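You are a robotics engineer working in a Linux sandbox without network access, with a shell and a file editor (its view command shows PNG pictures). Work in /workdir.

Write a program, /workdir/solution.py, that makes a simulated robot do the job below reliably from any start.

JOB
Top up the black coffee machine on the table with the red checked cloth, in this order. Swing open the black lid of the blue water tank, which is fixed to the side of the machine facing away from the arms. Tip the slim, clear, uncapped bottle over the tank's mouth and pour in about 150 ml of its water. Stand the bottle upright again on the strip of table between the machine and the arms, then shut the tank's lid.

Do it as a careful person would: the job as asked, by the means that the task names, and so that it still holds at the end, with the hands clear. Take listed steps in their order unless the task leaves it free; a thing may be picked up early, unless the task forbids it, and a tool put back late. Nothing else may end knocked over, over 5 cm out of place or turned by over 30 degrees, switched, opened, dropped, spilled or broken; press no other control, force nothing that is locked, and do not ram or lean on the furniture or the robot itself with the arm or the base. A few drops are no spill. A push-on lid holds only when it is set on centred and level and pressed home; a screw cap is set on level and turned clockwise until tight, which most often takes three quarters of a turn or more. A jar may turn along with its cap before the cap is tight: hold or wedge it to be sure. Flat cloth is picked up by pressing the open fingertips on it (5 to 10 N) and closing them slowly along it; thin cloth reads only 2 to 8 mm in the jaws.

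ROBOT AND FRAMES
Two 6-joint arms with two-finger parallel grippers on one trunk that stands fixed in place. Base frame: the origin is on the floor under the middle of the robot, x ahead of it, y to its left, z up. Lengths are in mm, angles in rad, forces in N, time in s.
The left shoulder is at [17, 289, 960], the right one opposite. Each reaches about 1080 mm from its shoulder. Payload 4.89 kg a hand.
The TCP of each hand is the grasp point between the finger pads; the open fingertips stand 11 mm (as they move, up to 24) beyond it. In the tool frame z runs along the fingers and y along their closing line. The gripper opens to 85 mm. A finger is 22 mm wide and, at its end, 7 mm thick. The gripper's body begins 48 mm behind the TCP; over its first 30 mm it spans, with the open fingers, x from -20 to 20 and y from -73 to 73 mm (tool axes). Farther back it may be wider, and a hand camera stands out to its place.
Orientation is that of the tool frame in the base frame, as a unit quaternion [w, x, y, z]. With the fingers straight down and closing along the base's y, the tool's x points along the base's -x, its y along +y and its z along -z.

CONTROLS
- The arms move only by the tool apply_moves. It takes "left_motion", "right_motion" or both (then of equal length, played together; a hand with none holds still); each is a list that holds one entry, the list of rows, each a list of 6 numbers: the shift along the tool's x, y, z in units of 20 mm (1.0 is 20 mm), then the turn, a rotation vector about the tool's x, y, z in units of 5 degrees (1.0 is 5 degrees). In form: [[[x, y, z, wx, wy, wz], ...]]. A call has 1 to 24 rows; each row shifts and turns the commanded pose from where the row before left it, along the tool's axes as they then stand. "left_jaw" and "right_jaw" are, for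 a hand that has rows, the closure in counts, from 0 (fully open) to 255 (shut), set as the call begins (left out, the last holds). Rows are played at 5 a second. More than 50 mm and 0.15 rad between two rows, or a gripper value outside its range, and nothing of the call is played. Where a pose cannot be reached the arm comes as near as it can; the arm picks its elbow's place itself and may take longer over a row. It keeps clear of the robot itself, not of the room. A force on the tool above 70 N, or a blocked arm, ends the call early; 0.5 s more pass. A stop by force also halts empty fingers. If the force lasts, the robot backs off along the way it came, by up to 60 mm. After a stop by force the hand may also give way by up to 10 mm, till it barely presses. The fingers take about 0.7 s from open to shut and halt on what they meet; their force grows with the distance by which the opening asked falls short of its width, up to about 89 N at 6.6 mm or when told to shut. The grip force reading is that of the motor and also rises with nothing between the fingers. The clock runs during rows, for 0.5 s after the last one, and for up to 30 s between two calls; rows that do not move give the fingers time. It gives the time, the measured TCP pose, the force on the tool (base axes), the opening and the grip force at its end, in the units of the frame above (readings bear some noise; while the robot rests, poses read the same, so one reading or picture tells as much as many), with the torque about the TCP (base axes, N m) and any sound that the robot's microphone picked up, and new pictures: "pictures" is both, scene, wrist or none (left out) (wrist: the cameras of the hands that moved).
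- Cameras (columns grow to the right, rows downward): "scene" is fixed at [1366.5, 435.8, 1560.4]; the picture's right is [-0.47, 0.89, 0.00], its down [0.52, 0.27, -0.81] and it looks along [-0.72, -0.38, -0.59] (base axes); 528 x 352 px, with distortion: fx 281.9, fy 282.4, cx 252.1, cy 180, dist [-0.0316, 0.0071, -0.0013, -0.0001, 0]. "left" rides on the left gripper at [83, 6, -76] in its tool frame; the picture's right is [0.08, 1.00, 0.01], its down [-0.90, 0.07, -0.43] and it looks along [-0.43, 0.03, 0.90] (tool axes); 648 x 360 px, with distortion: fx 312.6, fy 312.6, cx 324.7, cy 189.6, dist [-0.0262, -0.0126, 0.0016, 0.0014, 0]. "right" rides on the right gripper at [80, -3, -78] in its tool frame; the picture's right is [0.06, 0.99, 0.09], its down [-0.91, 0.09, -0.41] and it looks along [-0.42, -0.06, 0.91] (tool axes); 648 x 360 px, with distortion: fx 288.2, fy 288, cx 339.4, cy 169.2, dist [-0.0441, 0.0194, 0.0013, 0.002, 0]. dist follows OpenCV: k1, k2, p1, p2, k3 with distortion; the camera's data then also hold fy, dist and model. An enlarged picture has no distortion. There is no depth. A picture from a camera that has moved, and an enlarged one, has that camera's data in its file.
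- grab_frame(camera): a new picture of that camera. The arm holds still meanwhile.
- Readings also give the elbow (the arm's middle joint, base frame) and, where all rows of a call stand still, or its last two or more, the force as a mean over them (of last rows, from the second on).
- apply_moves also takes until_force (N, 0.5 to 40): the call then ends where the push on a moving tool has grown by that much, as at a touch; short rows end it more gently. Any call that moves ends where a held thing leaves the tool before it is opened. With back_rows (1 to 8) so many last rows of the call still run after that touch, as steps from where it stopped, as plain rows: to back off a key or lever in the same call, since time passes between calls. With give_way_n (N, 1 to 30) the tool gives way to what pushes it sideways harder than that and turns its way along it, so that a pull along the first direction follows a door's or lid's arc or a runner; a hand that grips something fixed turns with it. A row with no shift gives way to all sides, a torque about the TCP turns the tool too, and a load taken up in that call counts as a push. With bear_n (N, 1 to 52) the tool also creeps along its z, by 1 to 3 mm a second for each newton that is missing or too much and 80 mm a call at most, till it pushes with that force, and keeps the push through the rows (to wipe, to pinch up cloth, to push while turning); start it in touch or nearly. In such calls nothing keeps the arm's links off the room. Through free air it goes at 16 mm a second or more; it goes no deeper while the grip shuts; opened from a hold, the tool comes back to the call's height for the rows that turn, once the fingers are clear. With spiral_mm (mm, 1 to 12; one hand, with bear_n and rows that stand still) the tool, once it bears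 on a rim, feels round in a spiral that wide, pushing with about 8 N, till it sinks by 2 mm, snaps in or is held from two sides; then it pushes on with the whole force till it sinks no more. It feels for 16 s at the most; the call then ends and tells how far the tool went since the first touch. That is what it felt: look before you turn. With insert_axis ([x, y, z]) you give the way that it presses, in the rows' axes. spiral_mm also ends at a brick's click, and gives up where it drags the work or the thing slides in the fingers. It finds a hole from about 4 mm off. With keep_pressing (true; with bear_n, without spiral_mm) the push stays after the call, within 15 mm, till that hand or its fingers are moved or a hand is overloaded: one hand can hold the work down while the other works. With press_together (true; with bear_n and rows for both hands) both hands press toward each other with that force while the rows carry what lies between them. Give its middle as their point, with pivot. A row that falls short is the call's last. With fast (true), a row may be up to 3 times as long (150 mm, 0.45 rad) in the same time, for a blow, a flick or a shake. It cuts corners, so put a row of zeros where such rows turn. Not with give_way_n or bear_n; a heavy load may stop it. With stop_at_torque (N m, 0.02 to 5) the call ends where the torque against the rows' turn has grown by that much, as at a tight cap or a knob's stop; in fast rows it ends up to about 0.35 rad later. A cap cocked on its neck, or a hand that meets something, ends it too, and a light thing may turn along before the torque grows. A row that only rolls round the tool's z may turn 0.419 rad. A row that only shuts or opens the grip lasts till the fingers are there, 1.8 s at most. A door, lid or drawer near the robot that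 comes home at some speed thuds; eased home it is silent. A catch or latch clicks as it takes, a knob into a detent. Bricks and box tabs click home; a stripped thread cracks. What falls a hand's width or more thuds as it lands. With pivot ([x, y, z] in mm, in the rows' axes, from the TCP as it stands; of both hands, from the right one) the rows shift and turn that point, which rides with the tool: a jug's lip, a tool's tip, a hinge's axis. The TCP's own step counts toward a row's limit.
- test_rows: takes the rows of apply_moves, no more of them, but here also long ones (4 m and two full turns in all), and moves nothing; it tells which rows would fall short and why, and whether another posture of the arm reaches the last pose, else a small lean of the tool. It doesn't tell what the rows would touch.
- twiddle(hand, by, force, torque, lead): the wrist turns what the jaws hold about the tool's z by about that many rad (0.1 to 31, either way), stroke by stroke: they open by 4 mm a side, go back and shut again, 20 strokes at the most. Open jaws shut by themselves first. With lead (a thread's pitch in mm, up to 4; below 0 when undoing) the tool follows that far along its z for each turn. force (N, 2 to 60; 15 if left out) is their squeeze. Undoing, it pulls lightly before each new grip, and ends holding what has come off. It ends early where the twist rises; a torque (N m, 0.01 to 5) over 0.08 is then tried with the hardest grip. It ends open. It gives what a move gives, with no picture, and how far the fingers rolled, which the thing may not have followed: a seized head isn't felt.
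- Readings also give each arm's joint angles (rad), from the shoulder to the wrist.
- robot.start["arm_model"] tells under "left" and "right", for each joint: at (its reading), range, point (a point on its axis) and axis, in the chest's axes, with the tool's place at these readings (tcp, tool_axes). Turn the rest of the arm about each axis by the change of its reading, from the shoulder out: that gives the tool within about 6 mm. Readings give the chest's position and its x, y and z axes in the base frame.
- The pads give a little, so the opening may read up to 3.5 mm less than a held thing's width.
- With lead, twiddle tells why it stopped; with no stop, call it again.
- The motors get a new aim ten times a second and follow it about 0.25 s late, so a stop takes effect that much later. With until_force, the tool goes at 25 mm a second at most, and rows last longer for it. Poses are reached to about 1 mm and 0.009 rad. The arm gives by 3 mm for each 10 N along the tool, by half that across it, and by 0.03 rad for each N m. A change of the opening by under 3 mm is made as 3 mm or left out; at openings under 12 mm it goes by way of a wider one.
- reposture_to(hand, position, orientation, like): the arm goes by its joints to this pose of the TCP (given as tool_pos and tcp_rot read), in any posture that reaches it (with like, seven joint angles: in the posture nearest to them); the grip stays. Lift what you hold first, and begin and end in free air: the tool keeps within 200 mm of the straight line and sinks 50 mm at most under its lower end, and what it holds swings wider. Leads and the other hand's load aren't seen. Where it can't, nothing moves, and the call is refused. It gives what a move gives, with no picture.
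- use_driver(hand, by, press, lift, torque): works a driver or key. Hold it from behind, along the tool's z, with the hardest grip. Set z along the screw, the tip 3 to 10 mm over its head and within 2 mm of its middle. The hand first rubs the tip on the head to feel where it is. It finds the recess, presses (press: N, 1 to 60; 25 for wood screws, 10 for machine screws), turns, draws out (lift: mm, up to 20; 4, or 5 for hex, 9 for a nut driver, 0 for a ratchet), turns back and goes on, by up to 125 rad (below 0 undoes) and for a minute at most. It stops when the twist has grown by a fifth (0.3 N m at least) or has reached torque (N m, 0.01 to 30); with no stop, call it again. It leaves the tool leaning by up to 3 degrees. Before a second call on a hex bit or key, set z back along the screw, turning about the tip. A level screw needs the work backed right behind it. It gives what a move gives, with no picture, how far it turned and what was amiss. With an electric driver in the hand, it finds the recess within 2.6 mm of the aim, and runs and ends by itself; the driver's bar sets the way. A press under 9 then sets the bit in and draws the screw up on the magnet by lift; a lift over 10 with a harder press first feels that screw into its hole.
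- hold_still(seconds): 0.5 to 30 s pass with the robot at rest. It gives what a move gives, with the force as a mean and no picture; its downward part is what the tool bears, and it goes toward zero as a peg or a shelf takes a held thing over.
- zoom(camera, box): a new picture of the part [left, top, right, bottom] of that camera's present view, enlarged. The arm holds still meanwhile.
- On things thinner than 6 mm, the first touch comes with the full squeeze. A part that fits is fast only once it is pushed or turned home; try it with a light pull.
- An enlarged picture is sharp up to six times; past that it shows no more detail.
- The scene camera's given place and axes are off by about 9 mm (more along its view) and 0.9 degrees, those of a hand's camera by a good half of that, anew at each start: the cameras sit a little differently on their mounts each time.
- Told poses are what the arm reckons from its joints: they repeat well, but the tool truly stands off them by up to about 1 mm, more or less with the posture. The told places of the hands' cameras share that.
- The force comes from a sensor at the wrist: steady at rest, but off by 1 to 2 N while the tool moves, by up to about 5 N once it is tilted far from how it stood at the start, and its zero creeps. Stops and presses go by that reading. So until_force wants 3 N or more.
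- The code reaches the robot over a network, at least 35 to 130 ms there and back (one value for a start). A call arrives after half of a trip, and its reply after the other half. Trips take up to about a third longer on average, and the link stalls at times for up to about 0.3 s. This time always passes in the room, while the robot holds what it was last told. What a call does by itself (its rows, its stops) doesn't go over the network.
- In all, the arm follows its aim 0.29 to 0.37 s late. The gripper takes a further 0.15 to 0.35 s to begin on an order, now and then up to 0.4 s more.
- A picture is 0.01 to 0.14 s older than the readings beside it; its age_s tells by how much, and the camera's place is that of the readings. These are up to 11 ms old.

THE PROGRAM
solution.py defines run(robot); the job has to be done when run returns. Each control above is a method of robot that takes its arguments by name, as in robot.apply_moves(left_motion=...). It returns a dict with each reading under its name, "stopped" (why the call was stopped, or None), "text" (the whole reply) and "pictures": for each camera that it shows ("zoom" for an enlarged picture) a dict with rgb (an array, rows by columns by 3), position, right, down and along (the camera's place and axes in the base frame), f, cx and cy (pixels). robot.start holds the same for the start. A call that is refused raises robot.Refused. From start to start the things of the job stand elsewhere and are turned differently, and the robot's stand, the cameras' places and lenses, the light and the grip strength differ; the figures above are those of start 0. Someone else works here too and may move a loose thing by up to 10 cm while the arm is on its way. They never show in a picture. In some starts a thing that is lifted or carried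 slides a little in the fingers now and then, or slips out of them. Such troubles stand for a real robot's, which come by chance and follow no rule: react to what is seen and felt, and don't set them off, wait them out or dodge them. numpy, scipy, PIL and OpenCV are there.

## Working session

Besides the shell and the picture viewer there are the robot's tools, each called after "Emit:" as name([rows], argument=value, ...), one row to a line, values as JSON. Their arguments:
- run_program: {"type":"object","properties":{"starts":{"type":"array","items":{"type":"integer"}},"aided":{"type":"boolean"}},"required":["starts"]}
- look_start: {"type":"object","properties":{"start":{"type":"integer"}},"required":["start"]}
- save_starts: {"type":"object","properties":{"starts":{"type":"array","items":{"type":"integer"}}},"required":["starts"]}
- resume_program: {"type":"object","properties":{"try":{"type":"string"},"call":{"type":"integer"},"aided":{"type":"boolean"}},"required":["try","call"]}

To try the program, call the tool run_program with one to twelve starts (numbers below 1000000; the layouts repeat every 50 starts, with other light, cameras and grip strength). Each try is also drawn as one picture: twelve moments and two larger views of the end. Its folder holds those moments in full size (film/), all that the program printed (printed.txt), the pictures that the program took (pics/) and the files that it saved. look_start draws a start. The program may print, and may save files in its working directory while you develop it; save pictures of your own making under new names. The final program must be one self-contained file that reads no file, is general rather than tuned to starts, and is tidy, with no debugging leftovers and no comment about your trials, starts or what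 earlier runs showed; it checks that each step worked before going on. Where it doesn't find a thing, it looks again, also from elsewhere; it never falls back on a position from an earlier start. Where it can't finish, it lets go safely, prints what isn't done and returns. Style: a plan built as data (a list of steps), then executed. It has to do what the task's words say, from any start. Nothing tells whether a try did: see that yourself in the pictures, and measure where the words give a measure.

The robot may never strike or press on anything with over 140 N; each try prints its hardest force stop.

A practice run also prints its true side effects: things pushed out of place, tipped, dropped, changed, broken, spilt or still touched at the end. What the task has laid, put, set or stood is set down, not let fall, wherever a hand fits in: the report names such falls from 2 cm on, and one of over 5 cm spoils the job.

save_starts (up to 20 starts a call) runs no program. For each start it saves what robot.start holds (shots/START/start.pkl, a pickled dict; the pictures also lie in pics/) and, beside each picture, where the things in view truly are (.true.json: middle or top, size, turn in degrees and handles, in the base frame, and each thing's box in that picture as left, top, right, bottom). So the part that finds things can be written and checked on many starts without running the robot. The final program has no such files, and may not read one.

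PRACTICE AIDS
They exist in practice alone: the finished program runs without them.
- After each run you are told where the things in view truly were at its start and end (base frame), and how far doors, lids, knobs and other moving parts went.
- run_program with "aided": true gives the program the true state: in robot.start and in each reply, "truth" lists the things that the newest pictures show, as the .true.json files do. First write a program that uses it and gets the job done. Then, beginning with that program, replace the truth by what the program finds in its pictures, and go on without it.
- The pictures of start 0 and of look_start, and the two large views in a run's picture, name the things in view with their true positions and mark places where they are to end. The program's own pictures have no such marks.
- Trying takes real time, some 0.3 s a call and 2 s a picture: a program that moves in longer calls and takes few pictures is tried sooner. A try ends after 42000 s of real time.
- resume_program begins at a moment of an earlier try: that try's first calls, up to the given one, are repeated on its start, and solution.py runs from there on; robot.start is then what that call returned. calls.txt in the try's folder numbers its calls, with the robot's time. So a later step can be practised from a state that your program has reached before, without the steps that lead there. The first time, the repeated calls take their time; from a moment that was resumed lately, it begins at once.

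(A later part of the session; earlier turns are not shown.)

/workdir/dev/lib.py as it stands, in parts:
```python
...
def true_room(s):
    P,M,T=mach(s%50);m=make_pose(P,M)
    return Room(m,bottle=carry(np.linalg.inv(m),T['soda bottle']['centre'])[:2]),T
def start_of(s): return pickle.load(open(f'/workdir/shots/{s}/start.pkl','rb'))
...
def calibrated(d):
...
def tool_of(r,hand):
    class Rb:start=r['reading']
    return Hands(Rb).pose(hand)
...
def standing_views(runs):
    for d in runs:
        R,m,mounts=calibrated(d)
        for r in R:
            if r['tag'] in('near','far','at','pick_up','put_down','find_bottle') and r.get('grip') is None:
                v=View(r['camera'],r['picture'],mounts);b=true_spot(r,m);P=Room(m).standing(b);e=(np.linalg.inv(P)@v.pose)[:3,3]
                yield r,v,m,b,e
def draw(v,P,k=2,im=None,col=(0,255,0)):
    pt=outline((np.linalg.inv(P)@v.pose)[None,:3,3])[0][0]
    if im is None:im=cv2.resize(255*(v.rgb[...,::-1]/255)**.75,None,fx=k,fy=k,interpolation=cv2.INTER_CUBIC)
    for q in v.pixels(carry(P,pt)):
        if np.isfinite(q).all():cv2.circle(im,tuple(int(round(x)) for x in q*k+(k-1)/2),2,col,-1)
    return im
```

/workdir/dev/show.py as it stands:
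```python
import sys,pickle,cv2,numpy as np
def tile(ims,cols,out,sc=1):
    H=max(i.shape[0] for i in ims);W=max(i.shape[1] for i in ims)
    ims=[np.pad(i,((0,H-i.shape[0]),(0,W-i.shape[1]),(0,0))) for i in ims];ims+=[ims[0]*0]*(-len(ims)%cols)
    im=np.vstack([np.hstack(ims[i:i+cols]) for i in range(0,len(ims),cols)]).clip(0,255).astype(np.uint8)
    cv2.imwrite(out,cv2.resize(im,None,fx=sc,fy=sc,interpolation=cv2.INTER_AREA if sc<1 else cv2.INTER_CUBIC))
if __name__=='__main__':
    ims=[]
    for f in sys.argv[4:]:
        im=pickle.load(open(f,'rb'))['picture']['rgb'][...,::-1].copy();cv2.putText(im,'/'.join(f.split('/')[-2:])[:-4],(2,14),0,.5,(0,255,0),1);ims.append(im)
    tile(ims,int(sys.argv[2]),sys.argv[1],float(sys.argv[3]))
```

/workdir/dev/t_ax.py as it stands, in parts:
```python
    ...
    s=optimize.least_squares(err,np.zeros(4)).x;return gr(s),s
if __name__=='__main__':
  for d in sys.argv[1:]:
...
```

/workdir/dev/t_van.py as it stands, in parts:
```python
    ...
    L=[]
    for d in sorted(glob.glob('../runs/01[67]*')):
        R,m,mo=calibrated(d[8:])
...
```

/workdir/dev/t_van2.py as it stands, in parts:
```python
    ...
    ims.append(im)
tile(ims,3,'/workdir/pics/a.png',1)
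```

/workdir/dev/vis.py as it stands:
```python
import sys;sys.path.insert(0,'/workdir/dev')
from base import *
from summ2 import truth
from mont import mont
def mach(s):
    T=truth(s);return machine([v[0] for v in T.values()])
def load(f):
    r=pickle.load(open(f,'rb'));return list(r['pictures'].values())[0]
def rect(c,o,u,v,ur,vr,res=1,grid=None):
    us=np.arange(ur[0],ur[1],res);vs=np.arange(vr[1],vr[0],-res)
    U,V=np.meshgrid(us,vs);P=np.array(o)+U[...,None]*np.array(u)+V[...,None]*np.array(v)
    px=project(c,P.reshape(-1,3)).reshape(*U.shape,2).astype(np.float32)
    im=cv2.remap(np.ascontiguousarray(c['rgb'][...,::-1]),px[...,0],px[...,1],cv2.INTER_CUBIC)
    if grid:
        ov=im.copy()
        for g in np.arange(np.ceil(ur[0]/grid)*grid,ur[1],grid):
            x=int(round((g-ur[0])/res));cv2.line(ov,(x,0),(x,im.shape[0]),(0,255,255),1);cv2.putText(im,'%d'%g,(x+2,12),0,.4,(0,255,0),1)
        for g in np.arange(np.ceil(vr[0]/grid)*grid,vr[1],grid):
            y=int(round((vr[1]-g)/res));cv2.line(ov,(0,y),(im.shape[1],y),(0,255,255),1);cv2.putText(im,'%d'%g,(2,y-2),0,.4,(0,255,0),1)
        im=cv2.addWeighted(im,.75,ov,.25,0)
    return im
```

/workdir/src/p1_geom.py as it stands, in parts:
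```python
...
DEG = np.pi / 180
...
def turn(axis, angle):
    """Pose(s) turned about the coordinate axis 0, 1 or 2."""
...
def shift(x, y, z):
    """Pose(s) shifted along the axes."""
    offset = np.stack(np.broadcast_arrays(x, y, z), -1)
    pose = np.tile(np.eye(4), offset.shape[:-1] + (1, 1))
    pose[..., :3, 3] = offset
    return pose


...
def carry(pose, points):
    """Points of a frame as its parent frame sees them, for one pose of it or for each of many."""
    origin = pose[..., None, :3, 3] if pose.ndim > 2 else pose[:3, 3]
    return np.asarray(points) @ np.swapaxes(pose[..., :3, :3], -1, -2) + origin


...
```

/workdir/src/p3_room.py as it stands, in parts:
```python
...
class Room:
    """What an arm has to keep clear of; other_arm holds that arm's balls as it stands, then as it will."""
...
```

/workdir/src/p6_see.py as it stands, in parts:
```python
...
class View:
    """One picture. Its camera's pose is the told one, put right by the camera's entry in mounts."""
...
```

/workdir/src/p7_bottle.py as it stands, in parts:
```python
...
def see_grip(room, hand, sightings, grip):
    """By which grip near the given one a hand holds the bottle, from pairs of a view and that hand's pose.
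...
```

```bash
cd /workdir/dev && export OMP_NUM_THREADS=1 OPENBLAS_NUM_THREADS=1 && cat > t_hold.py <<'E'
from lib import *
def true_grip(r):
    g=r['grip0'];T=tool_of(r,r['hand']);b=r['truth']['soda bottle']
    def gr(s):return shift(*g[:3,3])@shift(*s[:3])@turn(1,s[3]*DEG)@shift(*-g[:3,3])@g
    def err(s):
        B=T@np.linalg.inv(gr(s));return np.r_[carry(np.linalg.inv(B),b['centre'])-[0,0,97.5],b['tilt']-np.arccos(min(1,B[2,2]))/DEG]
    B=T@np.linalg.inv(g);p0=np.arcsin(B[2,0])/DEG
    o=[optimize.least_squares(err,[0,0,0,-p0+k*(b['tilt']+.1)]).x for k in(1,-1)]
    return [(gr(s),s) for s in o]
def cases():
    for d in sorted(glob.glob('../runs/01[67]*'))+sorted(glob.glob('../runs/019*')):
        R,m,mo=calibrated(d[8:])
        for r in R:
            if r['tag']=='put_down' and r['grip'] is not None:yield r,View(r['camera'],r['picture'],mo),m
if __name__=='__main__':
  ims=[]
  for r,v,m in cases():
    if not any(k in r['file'] for k in sys.argv[1:]):continue
    T=tool_of(r,r['hand']);G=true_grip(r);me,g,P=see_grip(Room(m),r['hand'],[(v,T)],r['grip'])
    im=draw(v,P[0],1,None,(0,0,255))
    for (g,s),c in zip(G,[(0,255,0),(255,255,0)]):im=draw(v,T@np.linalg.inv(g),1,im,c)
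    print(r['file'][14:],G[0][1],G[1][1],r['reading'][r['hand']+'_width']);cv2.putText(im,r['file'][14:-4],(2,14),0,.5,(0,255,0),1);ims.append(im)
  tile(ims,3,'/workdir/pics/a.png',1)
E
python3 t_hold.py 105/043 101/019 101/051 101/052 101/066 111/039 125/054 112/039 103/039
```

```text
017_start101/019_put_down_left.pkl [0.12 0.39 4.62 4.25] [-1.56  0.39  4.52 -3.71] 76.0
017_start101/051_put_down_right.pkl [ 1.89 -0.24  7.58  3.92] [ 4.45 -0.24  8.13 -6.07] 76.0
017_start101/052_put_down_right.pkl [ 3.42 -0.88  8.28 -5.69] [  7.21  -0.88   9.77 -21.67] 76.0
017_start101/066_put_down_left.pkl [1.26 0.13 2.72 5.93] [-0.89  0.13  2.76 -6.07] 76.0
017_start103/039_put_down_right.pkl [-3.94 -0.16  2.1   0.04] [-3.94 -0.16  2.1   0.04] 77.1
017_start105/043_put_down_left.pkl [0.16 0.08 1.88 3.51] [ 1.54  0.08  1.94 -0.31] 79.2
017_start111/039_put_down_left.pkl [ 1.36  0.43  1.34 -0.12] [ 2.8   0.43  1.48 -4.04] 79.2
017_start112/039_put_down_left.pkl [-0.32 -0.22  0.58  0.67] [ 1.81 -0.22  0.65 -4.89] 79.6
017_start125/054_put_down_right.pkl [-0.79  0.45  4.22  5.15] [-1.2   0.45  4.18  3.16] 76.0
```

View /workdir/pics/a.png

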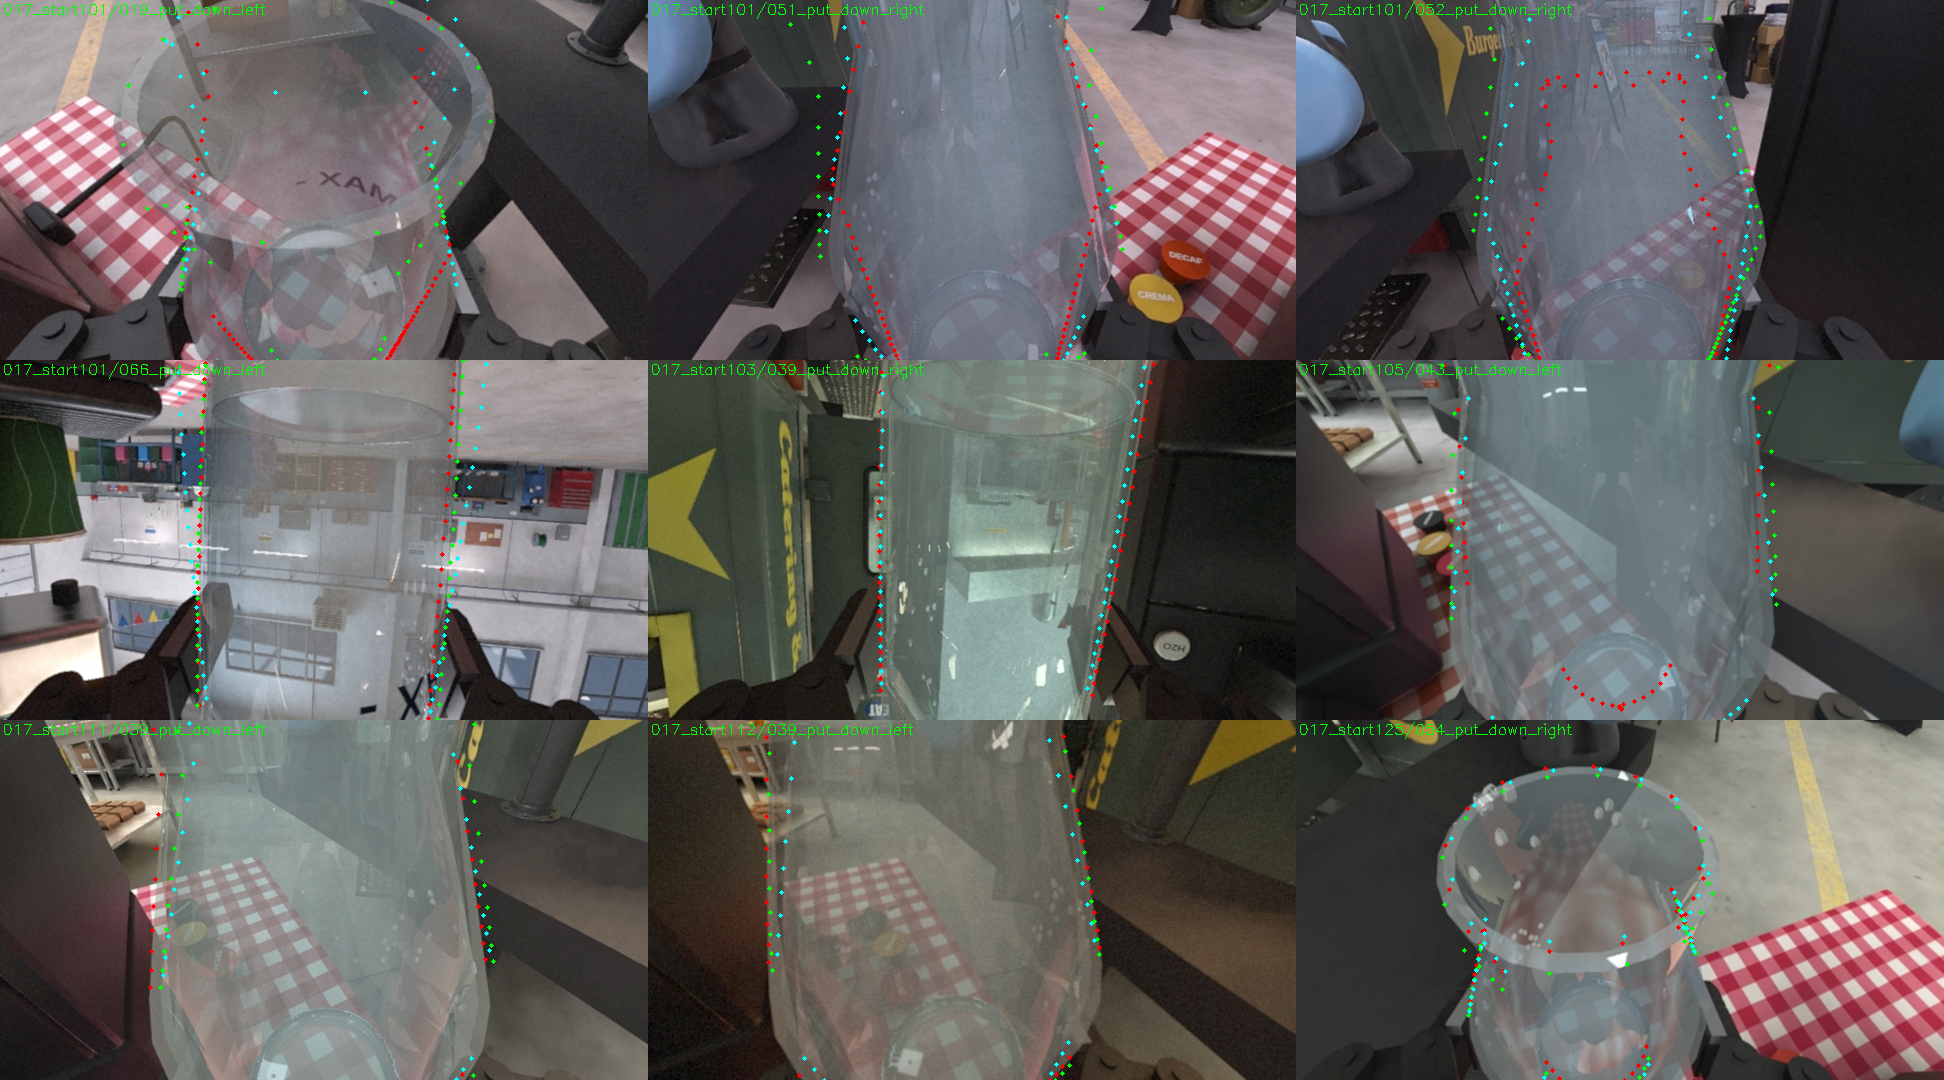

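```bash
cd /workdir && wc -l src/*.py dev/*.py && cat src/p1_geom.py src/p2_arm.py src/p3_room.py
```

```text
    80 src/p1_geom.py
   120 src/p2_arm.py
   177 src/p3_room.py
    88 src/p4_hands.py
   262 src/p5_choose.py
   199 src/p6_see.py
   186 src/p7_bottle.py
   411 src/p8_job.py
    35 dev/aid.py
    92 dev/base.py
    23 dev/e1.py
    13 dev/e2.py
    23 dev/e3.py
    17 dev/e4.py
    28 dev/e5.py
     7 dev/e5h.py
    22 dev/e6.py
    17 dev/e7.py
    21 dev/e8.py
    33 dev/e9.py
     3 dev/ed.py
   111 dev/j1.py
    38 dev/lib.py
    11 dev/mont.py
    73 dev/rec.py
    11 dev/show.py
    44 dev/study.py
    30 dev/study2.py
    24 dev/study3.py
    27 dev/study4.py
    10 dev/summ.py
    22 dev/summ2.py
    19 dev/t_ax.py
     4 dev/t_bot.py
     9 dev/t_bot2.py
    18 dev/t_cloth.py
    10 dev/t_clut.py
    15 dev/t_fit.py
    18 dev/t_fit2.py
    20 dev/t_flow.py
    16 dev/t_grip.py
    23 dev/t_hold.py
     7 dev/t_lid.py
     7 dev/t_ov.py
    28 dev/t_pour.py
    23 dev/t_prof.py
    18 dev/t_relay.py
    23 dev/t_self.py
     8 dev/t_spot.py
    26 dev/t_van.py
    12 dev/t_van2.py
    18 dev/t_wat.py
    18 dev/t_watch.py
    21 dev/vis.py
  2619 total
"""Top up the coffee machine: open the tank, pour 150 ml, stand the bottle back, shut the tank.

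Lengths are in mm, angles in rad, forces in N, volumes in ml.
Machine frame: the origin lies on the lid's hinge, x runs along the hinge toward the machine's
back, y points from the machine toward the tank, z is up.
Bottle frame: the origin is the middle of its foot, z runs toward its mouth.
"""
import itertools
from dataclasses import dataclass, replace
from functools import partial

import cv2
import numpy as np
from scipy import ndimage, optimize
from scipy.sparse.csgraph import dijkstra
from scipy.spatial.transform import Rotation

DEG = np.pi / 180
X, Y, Z = np.eye(3)


class Failed(Exception):
    """A step could not be done."""


# ---------------------------------------------------------------- geometry

def turn(axis, angle):
    """Pose(s) turned about the coordinate axis 0, 1 or 2."""
    angle = np.asarray(angle, float)
    pose = np.zeros(angle.shape + (4, 4))
    i, j = (axis + 1) % 3, (axis + 2) % 3
    pose[..., axis, axis] = pose[..., 3, 3] = 1
    pose[..., i, i] = pose[..., j, j] = np.cos(angle)
    pose[..., j, i] = np.sin(angle)
    pose[..., i, j] = -np.sin(angle)
    return pose


def shift(x, y, z):
    """Pose(s) shifted along the axes."""
    offset = np.stack(np.broadcast_arrays(x, y, z), -1)
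    pose = np.tile(np.eye(4), offset.shape[:-1] + (1, 1))
    pose[..., :3, 3] = offset
    return pose


def make_pose(position, axes):
    pose = np.eye(4)
    pose[:3, :3], pose[:3, 3] = axes, position
    return pose


def twist(vector):
    """The pose of a shift and a rotation vector."""
    return make_pose(vector[:3], Rotation.from_rotvec(vector[3:]).as_matrix())


def step_between(a, b):
    """Shift and rotation vector that lead from pose(s) a to b, in a's axes."""
    step = np.linalg.inv(a) @ b
    return np.concatenate([step[..., :3, 3], Rotation.from_matrix(step[..., :3, :3]).as_rotvec()], -1)


def carry(pose, points):
    """Points of a frame as its parent frame sees them, for one pose of it or for each of many."""
    origin = pose[..., None, :3, 3] if pose.ndim > 2 else pose[:3, 3]
    return np.asarray(points) @ np.swapaxes(pose[..., :3, :3], -1, -2) + origin


def straight(a, b, mm=30.0, rad=0.1):
    """Poses on the straight way from a (left out) to b."""
    step = step_between(a, b)
    count = int(np.ceil(max(np.linalg.norm(step[:3]) / mm, np.linalg.norm(step[3:]) / rad, 1)))
    return np.array([a @ twist(step * k / count) for k in range(1, count + 1)])


def grid(*axes):
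    """All combinations of the axes' values, one to a row."""
    return np.array(list(itertools.product(*axes)), float)


# ---------------------------------------------------------------- the arms

SIDES = {"left": 1, "right": -1}
OTHER = {"left": "right", "right": "left"}
UPPER_ARM, FOREARM, WRIST_SIDE, WRIST_LINK, HAND_LENGTH = 425.0, 392.0, 134.0, 100.0, 242.0
JOINT_LOW = np.array([-2.967, -1.658, 0.035, -1.152, -2.967, -3.054])
JOINT_HIGH = np.array([2.967, 1.955, 2.862, 4.765, 2.967, 3.054])
FINGERS_DOWN = turn(1, np.pi)
OPEN = 85.0


def shoulder(hand):
    return np.array([60.0, 420.0 * SIDES[hand], 960.0])


def arm_links(hand, joints):
    """Frames of the upper arm, forearm, wrist and tool."""
    s, q = SIDES[hand], np.moveaxis(np.asarray(joints), -1, 0)
    upper = shift(*shoulder(hand)) @ turn(2, -s * q[0]) @ turn(1, q[1])
    fore = upper @ shift(0, 0, UPPER_ARM) @ turn(1, q[2])
    wrist = fore @ shift(0, -s * WRIST_SIDE, FOREARM) @ turn(1, -q[3])
    tool = (wrist @ shift(WRIST_LINK, 0, 0) @ turn(0, s * (q[4] - np.pi / 2)) @ turn(2, s * q[5])
            @ (FINGERS_DOWN @ shift(0, 0, HAND_LENGTH)))
    return upper, fore, wrist, tool


def tool_pose(hand, joints):
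    return arm_links(hand, joints)[3]


def solve_arm(hand, pose):
    """Joint angles for tool pose(s), with the elbow up and the wrist unflipped; NaN out of reach."""
    s = SIDES[hand]
    wrist = pose[..., :3, 3] - HAND_LENGTH * pose[..., :3, 2] - shoulder(hand)
    radius = np.hypot(wrist[..., 0], wrist[..., 1])
    with np.errstate(invalid="ignore"):
        heading = np.arctan2(wrist[..., 1], wrist[..., 0]) + s * np.arcsin(WRIST_SIDE / radius)
        rest = turn(2, -heading) @ pose @ FINGERS_DOWN
        bend = np.arcsin(np.clip(-rest[..., 1, 2], -1, 1))
        pitch = np.arctan2(rest[..., 0, 2], rest[..., 2, 2])
        rest = turn(0, -bend) @ turn(1, -pitch) @ rest
        out = np.sqrt(radius ** 2 - WRIST_SIDE ** 2) - WRIST_LINK * np.cos(pitch)
        up = wrist[..., 2] + WRIST_LINK * np.sin(pitch)
        elbow = np.arccos((out ** 2 + up ** 2 - UPPER_ARM ** 2 - FOREARM ** 2) / (2 * UPPER_ARM * FOREARM))
    lean = np.arctan2(out, up) - np.arctan2(FOREARM * np.sin(elbow), UPPER_ARM + FOREARM * np.cos(elbow))
    nod = (lean + elbow - pitch + 1.335) % (2 * np.pi) - 1.335
    roll = s * np.arctan2(rest[..., 1, 0], rest[..., 0, 0])
    return np.stack([-s * heading, lean, elbow, nod, s * bend + np.pi / 2, roll], -1)


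def joint_room(joints):
    """How far the joints stay from their limits and from the arm's singular postures."""
    _, lean, elbow, nod, bend, _ = np.moveaxis(joints, -1, 0)
    out = UPPER_ARM * np.sin(lean) + FOREARM * np.sin(lean + elbow) + WRIST_LINK * np.cos(lean + elbow - nod)
    room = np.minimum(joints - JOINT_LOW, JOINT_HIGH - joints).min(-1) - 0.03
    return np.nan_to_num(np.minimum.reduce([room, elbow - 0.2, bend - 0.17, (out - 120) / 400]), nan=-1.0)


def ball_chain(a, b, radius, count):
    return np.c_[np.linspace(a, b, count), np.full(count, float(radius))]


def hand_balls(width, pads=True):
    """Balls (x, y, z, radius) that cover a hand at this opening, in its tool frame."""
    y = width / 2 + 8
    swing = np.arcsin((y - 13) / 57)
    z = 57 * np.cos(swing) - 77.5
    knuckle = np.array([31 + 32 * np.cos(0.6 - swing), 32 * np.sin(0.6 - swing) - 83.5])
    quarter = [[12, y, z - 1, 9], [5, y + 16, z - 5, 11], [12, y / 2 + 6, z / 2 - 39, 11]]
    if pads:
        quarter += [[6, y - 4, z + 40, 6.5], [6, y - 4, z + 22, 7]]
    half = np.vstack([quarter, np.multiply(quarter, [-1, 1, 1, 1]),
                      [[0, *knuckle, 15], [0, *(knuckle + [y + 16, z - 5]) / 2, 15], [0, 20, -86, 26]]])
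    middle = [[0, 0, -112, 42], [0, 0, -145, 42], [0, 0, -178, 42], [0, 0, -210, 42],
              [84, 0, -88, 25], [55, 0, -105, 16], [-42, 0, -82, 21], [-42, 0, -104, 21]]
    return np.vstack([half, half * [1, -1, 1, 1], middle])


def place_balls(frames, balls):
    centres = carry(frames, balls[:, :3])
    return np.concatenate([centres, np.broadcast_to(balls[:, 3:], centres.shape[:-1] + (1,))], -1)


def arm_balls(hand, joints, tool_balls):
    """Balls that cover the upper arm, forearm, wrist and tool, in the base frame."""
    s = SIDES[hand]
    upper = np.vstack([ball_chain([0, 0, 0], [0, -s * 150, 0], 68, 3),
                       ball_chain([0, -s * 138, 70], [0, -s * 138, 355], 50, 6),
                       ball_chain([0, -s * 150, UPPER_ARM], [0, -s * 10, UPPER_ARM], 66, 3)])
    fore = ball_chain([0, -s * 7, 70], [0, -s * 7, FOREARM - 55], 44, 6)
    wrist = np.vstack([ball_chain([0, s * 145, 0], [0, s * 45, 0], 48, 3), ball_chain([-15, 0, 0], [100, 0, 0], 50, 3)])
    return [place_balls(f, b) for f, b in zip(arm_links(hand, joints), (upper, fore, wrist, tool_balls))]


def ball_gap(a, b):
    """Least gap between two sets of balls."""
    squares = ((a[..., :3] ** 2).sum(-1)[..., :, None] + (b[..., :3] ** 2).sum(-1)[..., None, :]
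               - 2 * a[..., :3] @ np.swapaxes(b[..., :3], -1, -2))
    return (np.sqrt(np.abs(squares)) - a[..., :, None, 3] - b[..., None, :, 3]).min((-1, -2))


def box_gap(balls, boxes):
    """Least gap between balls and boxes (x from, to, y from, to, z from, to)."""
    gap = np.inf
    for box in np.asarray(boxes, float):
        outside = np.maximum(np.maximum(box[0::2] - balls[..., :3], balls[..., :3] - box[1::2]), 0)
        gap = np.minimum(gap, (np.sqrt(np.einsum("...i,...i", outside, outside)) - balls[..., 3]).min(-1))
    return gap


def hidden(eyes, points, boxes):
    """Whether boxes lie between eyes and points, all in one frame."""
    ray = points - eyes + 1e-6
    blocked = np.zeros(ray.shape[:-1], bool)
    for box in np.asarray(boxes, float):
        a, b = (box[0::2] - eyes) / ray, (box[1::2] - eyes) / ray
        blocked |= np.minimum(a, b).max(-1).clip(0) < np.maximum(a, b).min(-1).clip(None, 1)
    return blocked


# ---------------------------------------------------------------- the things and the free space

TABLE_Z = -347.5
TABLE_TOP = (-277.0, 273.0, -393.0, 143.0)
STRIP = (-245.0, 235.0, -377.0, -257.0)
TABLE_BOX = [-300, 296, -415, 165, -1100, TABLE_Z]
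MACHINE_BOXES = [
    [-82, 138, -222, 0, TABLE_Z, 22],        # housing
    [-212, -70, -168, -18, TABLE_Z, -285],   # drip tray
    [-160, -80, -132, -52, TABLE_Z, -195],   # cup on the tray
    [-185, -70, -142, -42, -160, -28],       # brewing head
    [-10, 60, -240, -200, -170, -100],       # power knob
    [-80, 76, -100, -18, 0, 212],            # stacked cups
    [-80, 140, -212, -118, 0, 108],          # cup, sugar and stirrers
]
CLUTTER_HEIGHT = 32.0
MAP_MIDDLE, MAP_REACH, MAP_STEP = shift(0, -125, TABLE_Z), 400.0, 4.0
TANK_BOX = [-56, 120, -5, 112, TABLE_Z, -17]
STAND_BOXES = [[-110, 170, -550, 550, 735, 800], [-80, 25, -40, 40, 0, 1500], [-130, 60, -110, 110, 1450, 1800],
               [-15, 135, 345, 495, 790, 960], [-15, 135, -495, -345, 790, 960],
               [-900, -250, -2e3, 2e3, 0, 3e3], [-900, 2e3, 900, 2e3, 0, 3e3], [-900, 2e3, -2e3, -900, 0, 3e3]]
MOUTH = np.array([32.0, 53.0, -17.0])
MOUTH_RADII = np.array([84.0, 55.0])
LID_OPEN = 80 * DEG
LID_BOXES = [[-59, 123, 0, 116, -14, 0], [-14, 76, 116, 139, -13, -1]]
HANDLE_MIDDLE, HANDLE_HALF, HANDLE_RADIUS = np.array([31.0, 133.0, -7.0]), 39.5, 5.5
BOTTLE_HEIGHT, BOTTLE_RADIUS, NECK_RADIUS = 195.0, 39.0, 19.0
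BOTTLE_SHAPE = np.array([[0, 33.5], [9, 40.0], [130, 40.0], [175, 20.0], [195, 20.0]])
FACET = 36 * DEG
BOTTLE_BALLS = np.vstack([ball_chain([0, 0, 42], [0, 0, 122], 42, 4), [[0, 0, 158, 29], [0, 0, 182, 23]],
                          [[27 * np.cos(a), 27 * np.sin(a), 13, 14] for a in np.arange(8) * np.pi / 4]])
CLEARANCE, OWN_CLEARANCE = 30.0, 21.0
CARRY_TILT, MOST_TILT = 45 * DEG, 102 * DEG
JOINT_WEIGHTS = np.array([1.6, 1.6, 1.2, 0.7, 0.7, 0.4])
RNG = np.random.default_rng(0)


@dataclass
class Room:
    """What an arm has to keep clear of; other_arm holds that arm's balls as it stands, then as it will."""
    machine: np.ndarray
    lid_angles: tuple = (0.0, 20 * DEG, 40 * DEG)
    bottle: np.ndarray = None
    clutter: np.ndarray = None
    other_arm: tuple = ()

    def standing(self, spot):
        """The pose of a bottle that stands on the table at this spot of the machine frame."""
        return self.machine @ shift(spot[0], spot[1], TABLE_Z)

    def elbow_room(self, spots):
        """Distance from spots of the machine frame to the nearest part of the table not seen bare."""
        if self.clutter is None:
            return np.zeros(spots.shape[:-1])
        cells = np.clip((spots - MAP_MIDDLE[:2, 3] + MAP_REACH) // MAP_STEP, 0, len(self.clutter) - 1).astype(int)
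        return self.clutter[cells[..., 0], cells[..., 1]]

    def block(self, spot):
        """Count a spot of the table as not bare."""
        cells = floor_plan(MAP_MIDDLE, MAP_REACH, MAP_STEP)[..., :2]
        self.clutter = np.minimum(self.clutter, np.maximum(np.linalg.norm(cells - spot, axis=-1) - BOTTLE_RADIUS, 0))

    def hides(self, eyes, points):
        """Whether the machine or the other arm lies between eyes and points of the machine frame."""
        blocked = hidden(eyes, points, MACHINE_BOXES + [TANK_BOX])
        for lid in turn(0, -np.array(self.lid_angles)):
            blocked |= hidden(carry(lid, eyes), carry(lid, points), LID_BOXES)
        ray = eyes - points
        for *centre, radius in place_balls(np.linalg.inv(self.machine), self.other_arm[0]):
            if radius > 12:
                share = np.clip(((centre - points) * ray).sum(-1) / (ray * ray).sum(-1), 0, 1)
                blocked |= np.linalg.norm(points + share[..., None] * ray - centre, axis=-1) < radius
        return blocked

    def gap(self, hand, joints, tool_balls):
        """Least distance from the arm to anything else, for each set of joint angles."""
        upper, fore, wrist, tool = arm_balls(hand, joints, tool_balls)
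        balls = np.concatenate([upper[..., 5:, :], fore, wrist, tool], -2)
        own = [box_gap(balls, STAND_BOXES), ball_gap(np.concatenate([wrist, tool], -2), upper),
               ball_gap(tool, np.concatenate([fore, wrist[..., :1, :]], -2))]
        own += [ball_gap(balls, other) for other in self.other_arm]
        gaps = [2 * (np.minimum.reduce(own) - OWN_CLEARANCE)]
        if self.bottle is not None:
            gaps.append(ball_gap(balls, place_balls(self.standing(self.bottle), BOTTLE_BALLS[:6])))
        balls[..., :3] = carry(np.linalg.inv(self.machine), balls[..., :3])
        above = np.maximum(balls[..., 2] - TABLE_Z - CLUTTER_HEIGHT, 0)
        gaps.append((np.hypot(self.elbow_room(balls[..., :2]), above) - balls[..., 3]).min(-1))
        gaps.append(box_gap(balls, MACHINE_BOXES + [TABLE_BOX, TANK_BOX]))
        gaps += [box_gap(balls @ turn(0, angle), LID_BOXES) for angle in self.lid_angles]
        return np.minimum.reduce(gaps)

    def rate(self, hand, paths, tool_balls):
        """Joint angles along paths of tool poses, with each path's least joint room and least gap."""
        joints = solve_arm(hand, paths)
        room = joint_room(joints).min(-1)
        if paths.shape[1] > 1:
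            room[np.abs(np.diff(joints, axis=1)).max((1, 2)) > 0.7] = -1
        gap = np.full(len(paths), -np.inf)
        reached = np.flatnonzero(room > 0)
        for part in np.array_split(reached, len(reached) // 100 + 1):
            if len(part):
                gap[part] = self.gap(hand, joints[part], tool_balls).min(-1)
        return joints, room, gap

    def route(self, hand, start, goal, tool_balls, grip=None):
        """Joint waypoints from start to goal through free space; a bottle held by grip stays fairly upright."""
        ends = np.array([start, goal])
        least_room = min(0.02, joint_room(ends).min() - 0.005)
        end_gaps = self.gap(hand, ends, tool_balls)

        def advance(a, b, clearance):
            """The farthest posture that the straight way from a to b reaches."""
            line = np.linspace(a, b, int(np.abs((b - a) * JOINT_WEIGHTS).sum() / 0.05) + 2)
            for first in range(1, len(line), 16):
                joints = line[first:first + 16]
                away = np.linalg.norm((joints[:, None] - ends) * JOINT_WEIGHTS, axis=-1)
                needed = np.minimum(clearance, (end_gaps - 2 + 50 * away ** 2).min(-1))
                free = (self.gap(hand, joints, tool_balls) >= needed) & (joint_room(joints) > least_room)
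                if grip is not None:
                    free &= tool_pose(hand, joints)[:, 2, :3] @ grip[2, :3] > np.cos(CARRY_TILT + 5 * DEG)
                if not free.all():
                    return line[first + np.argmin(free) - 1]
            return b

        for clearance in (CLEARANCE, 0.7 * CLEARANCE, 0.4 * CLEARANCE):
            ways = (connect(start, goal, self.postures(hand, ends, grip), partial(advance, clearance=clearance))
                    for _ in range(3))
            ways = list(itertools.takewhile(bool, ways))
            if ways:
                return min(ways, key=lambda way: np.linalg.norm(np.diff(way, axis=0) * JOINT_WEIGHTS, axis=1).sum())
        raise Failed(f"the {hand} arm finds no free way")

    def postures(self, hand, ends, grip, count=6000):
        """Random postures: around and between two ends, and with the bottle upright anywhere about the machine."""
        share = np.clip(RNG.uniform(-0.5, 1.5, (count, 1)), 0, 1)
        spread = RNG.uniform(0.1, 1.0, (count, 1)) * RNG.normal(size=(count, 6)) / JOINT_WEIGHTS
        joints = ends[0] + share * (ends[1] - ends[0]) + spread
        if grip is not None:
            x, y, z, spin = RNG.uniform([-550, -700, -300, 0], [550, 450, 350, 2 * np.pi], (count, 4)).T
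            joints = np.vstack([joints, solve_arm(hand, self.machine @ shift(x, y, z) @ turn(2, spin) @ grip)])
            joints = joints[tool_pose(hand, joints)[:, 2, :3] @ grip[2, :3] > np.cos(CARRY_TILT)]
        return RNG.permutation(joints[joint_room(joints) > 0.05])[:1200]


def connect(start, goal, targets, advance):
    """Grow a tree of free moves from either end toward the targets till the two meet."""
    def grow(tree, target):
        tips = np.array([branch[-1] for branch in tree])
        branch = tree[np.linalg.norm((tips - target) * JOINT_WEIGHTS, axis=1).argmin()]
        reached = advance(branch[-1], target)
        if reached is not target:
            reached = 0.8 * reached + 0.2 * branch[-1]
        tree.append(branch + [reached])
        return reached

    if advance(start, goal) is goal:
        return [start, goal]
    trees = [[[start]], [[goal]]]
    for k, target in enumerate(targets):
        tip = grow(trees[k % 2], target)
        if grow(trees[1 - k % 2], tip) is tip:
            return shorten(trees[0][-1] + trees[1][-1][-2::-1], advance)
    return None


def shorten(way, advance):
    """Cut the corners of a way wherever that is free."""
    for _ in range(4):
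        dense = [q for a, b in zip(way, way[1:]) for q in np.linspace(a, b, 5)[:-1]] + way[-1:]
        here, way = 0, dense[:1]
        while here < len(dense) - 1:
            here = next(k for k in range(len(dense) - 1, here, -1)
                        if k == here + 1 or advance(dense[here], dense[k]) is dense[k])
            way.insert(0, dense[here])
    return way
```

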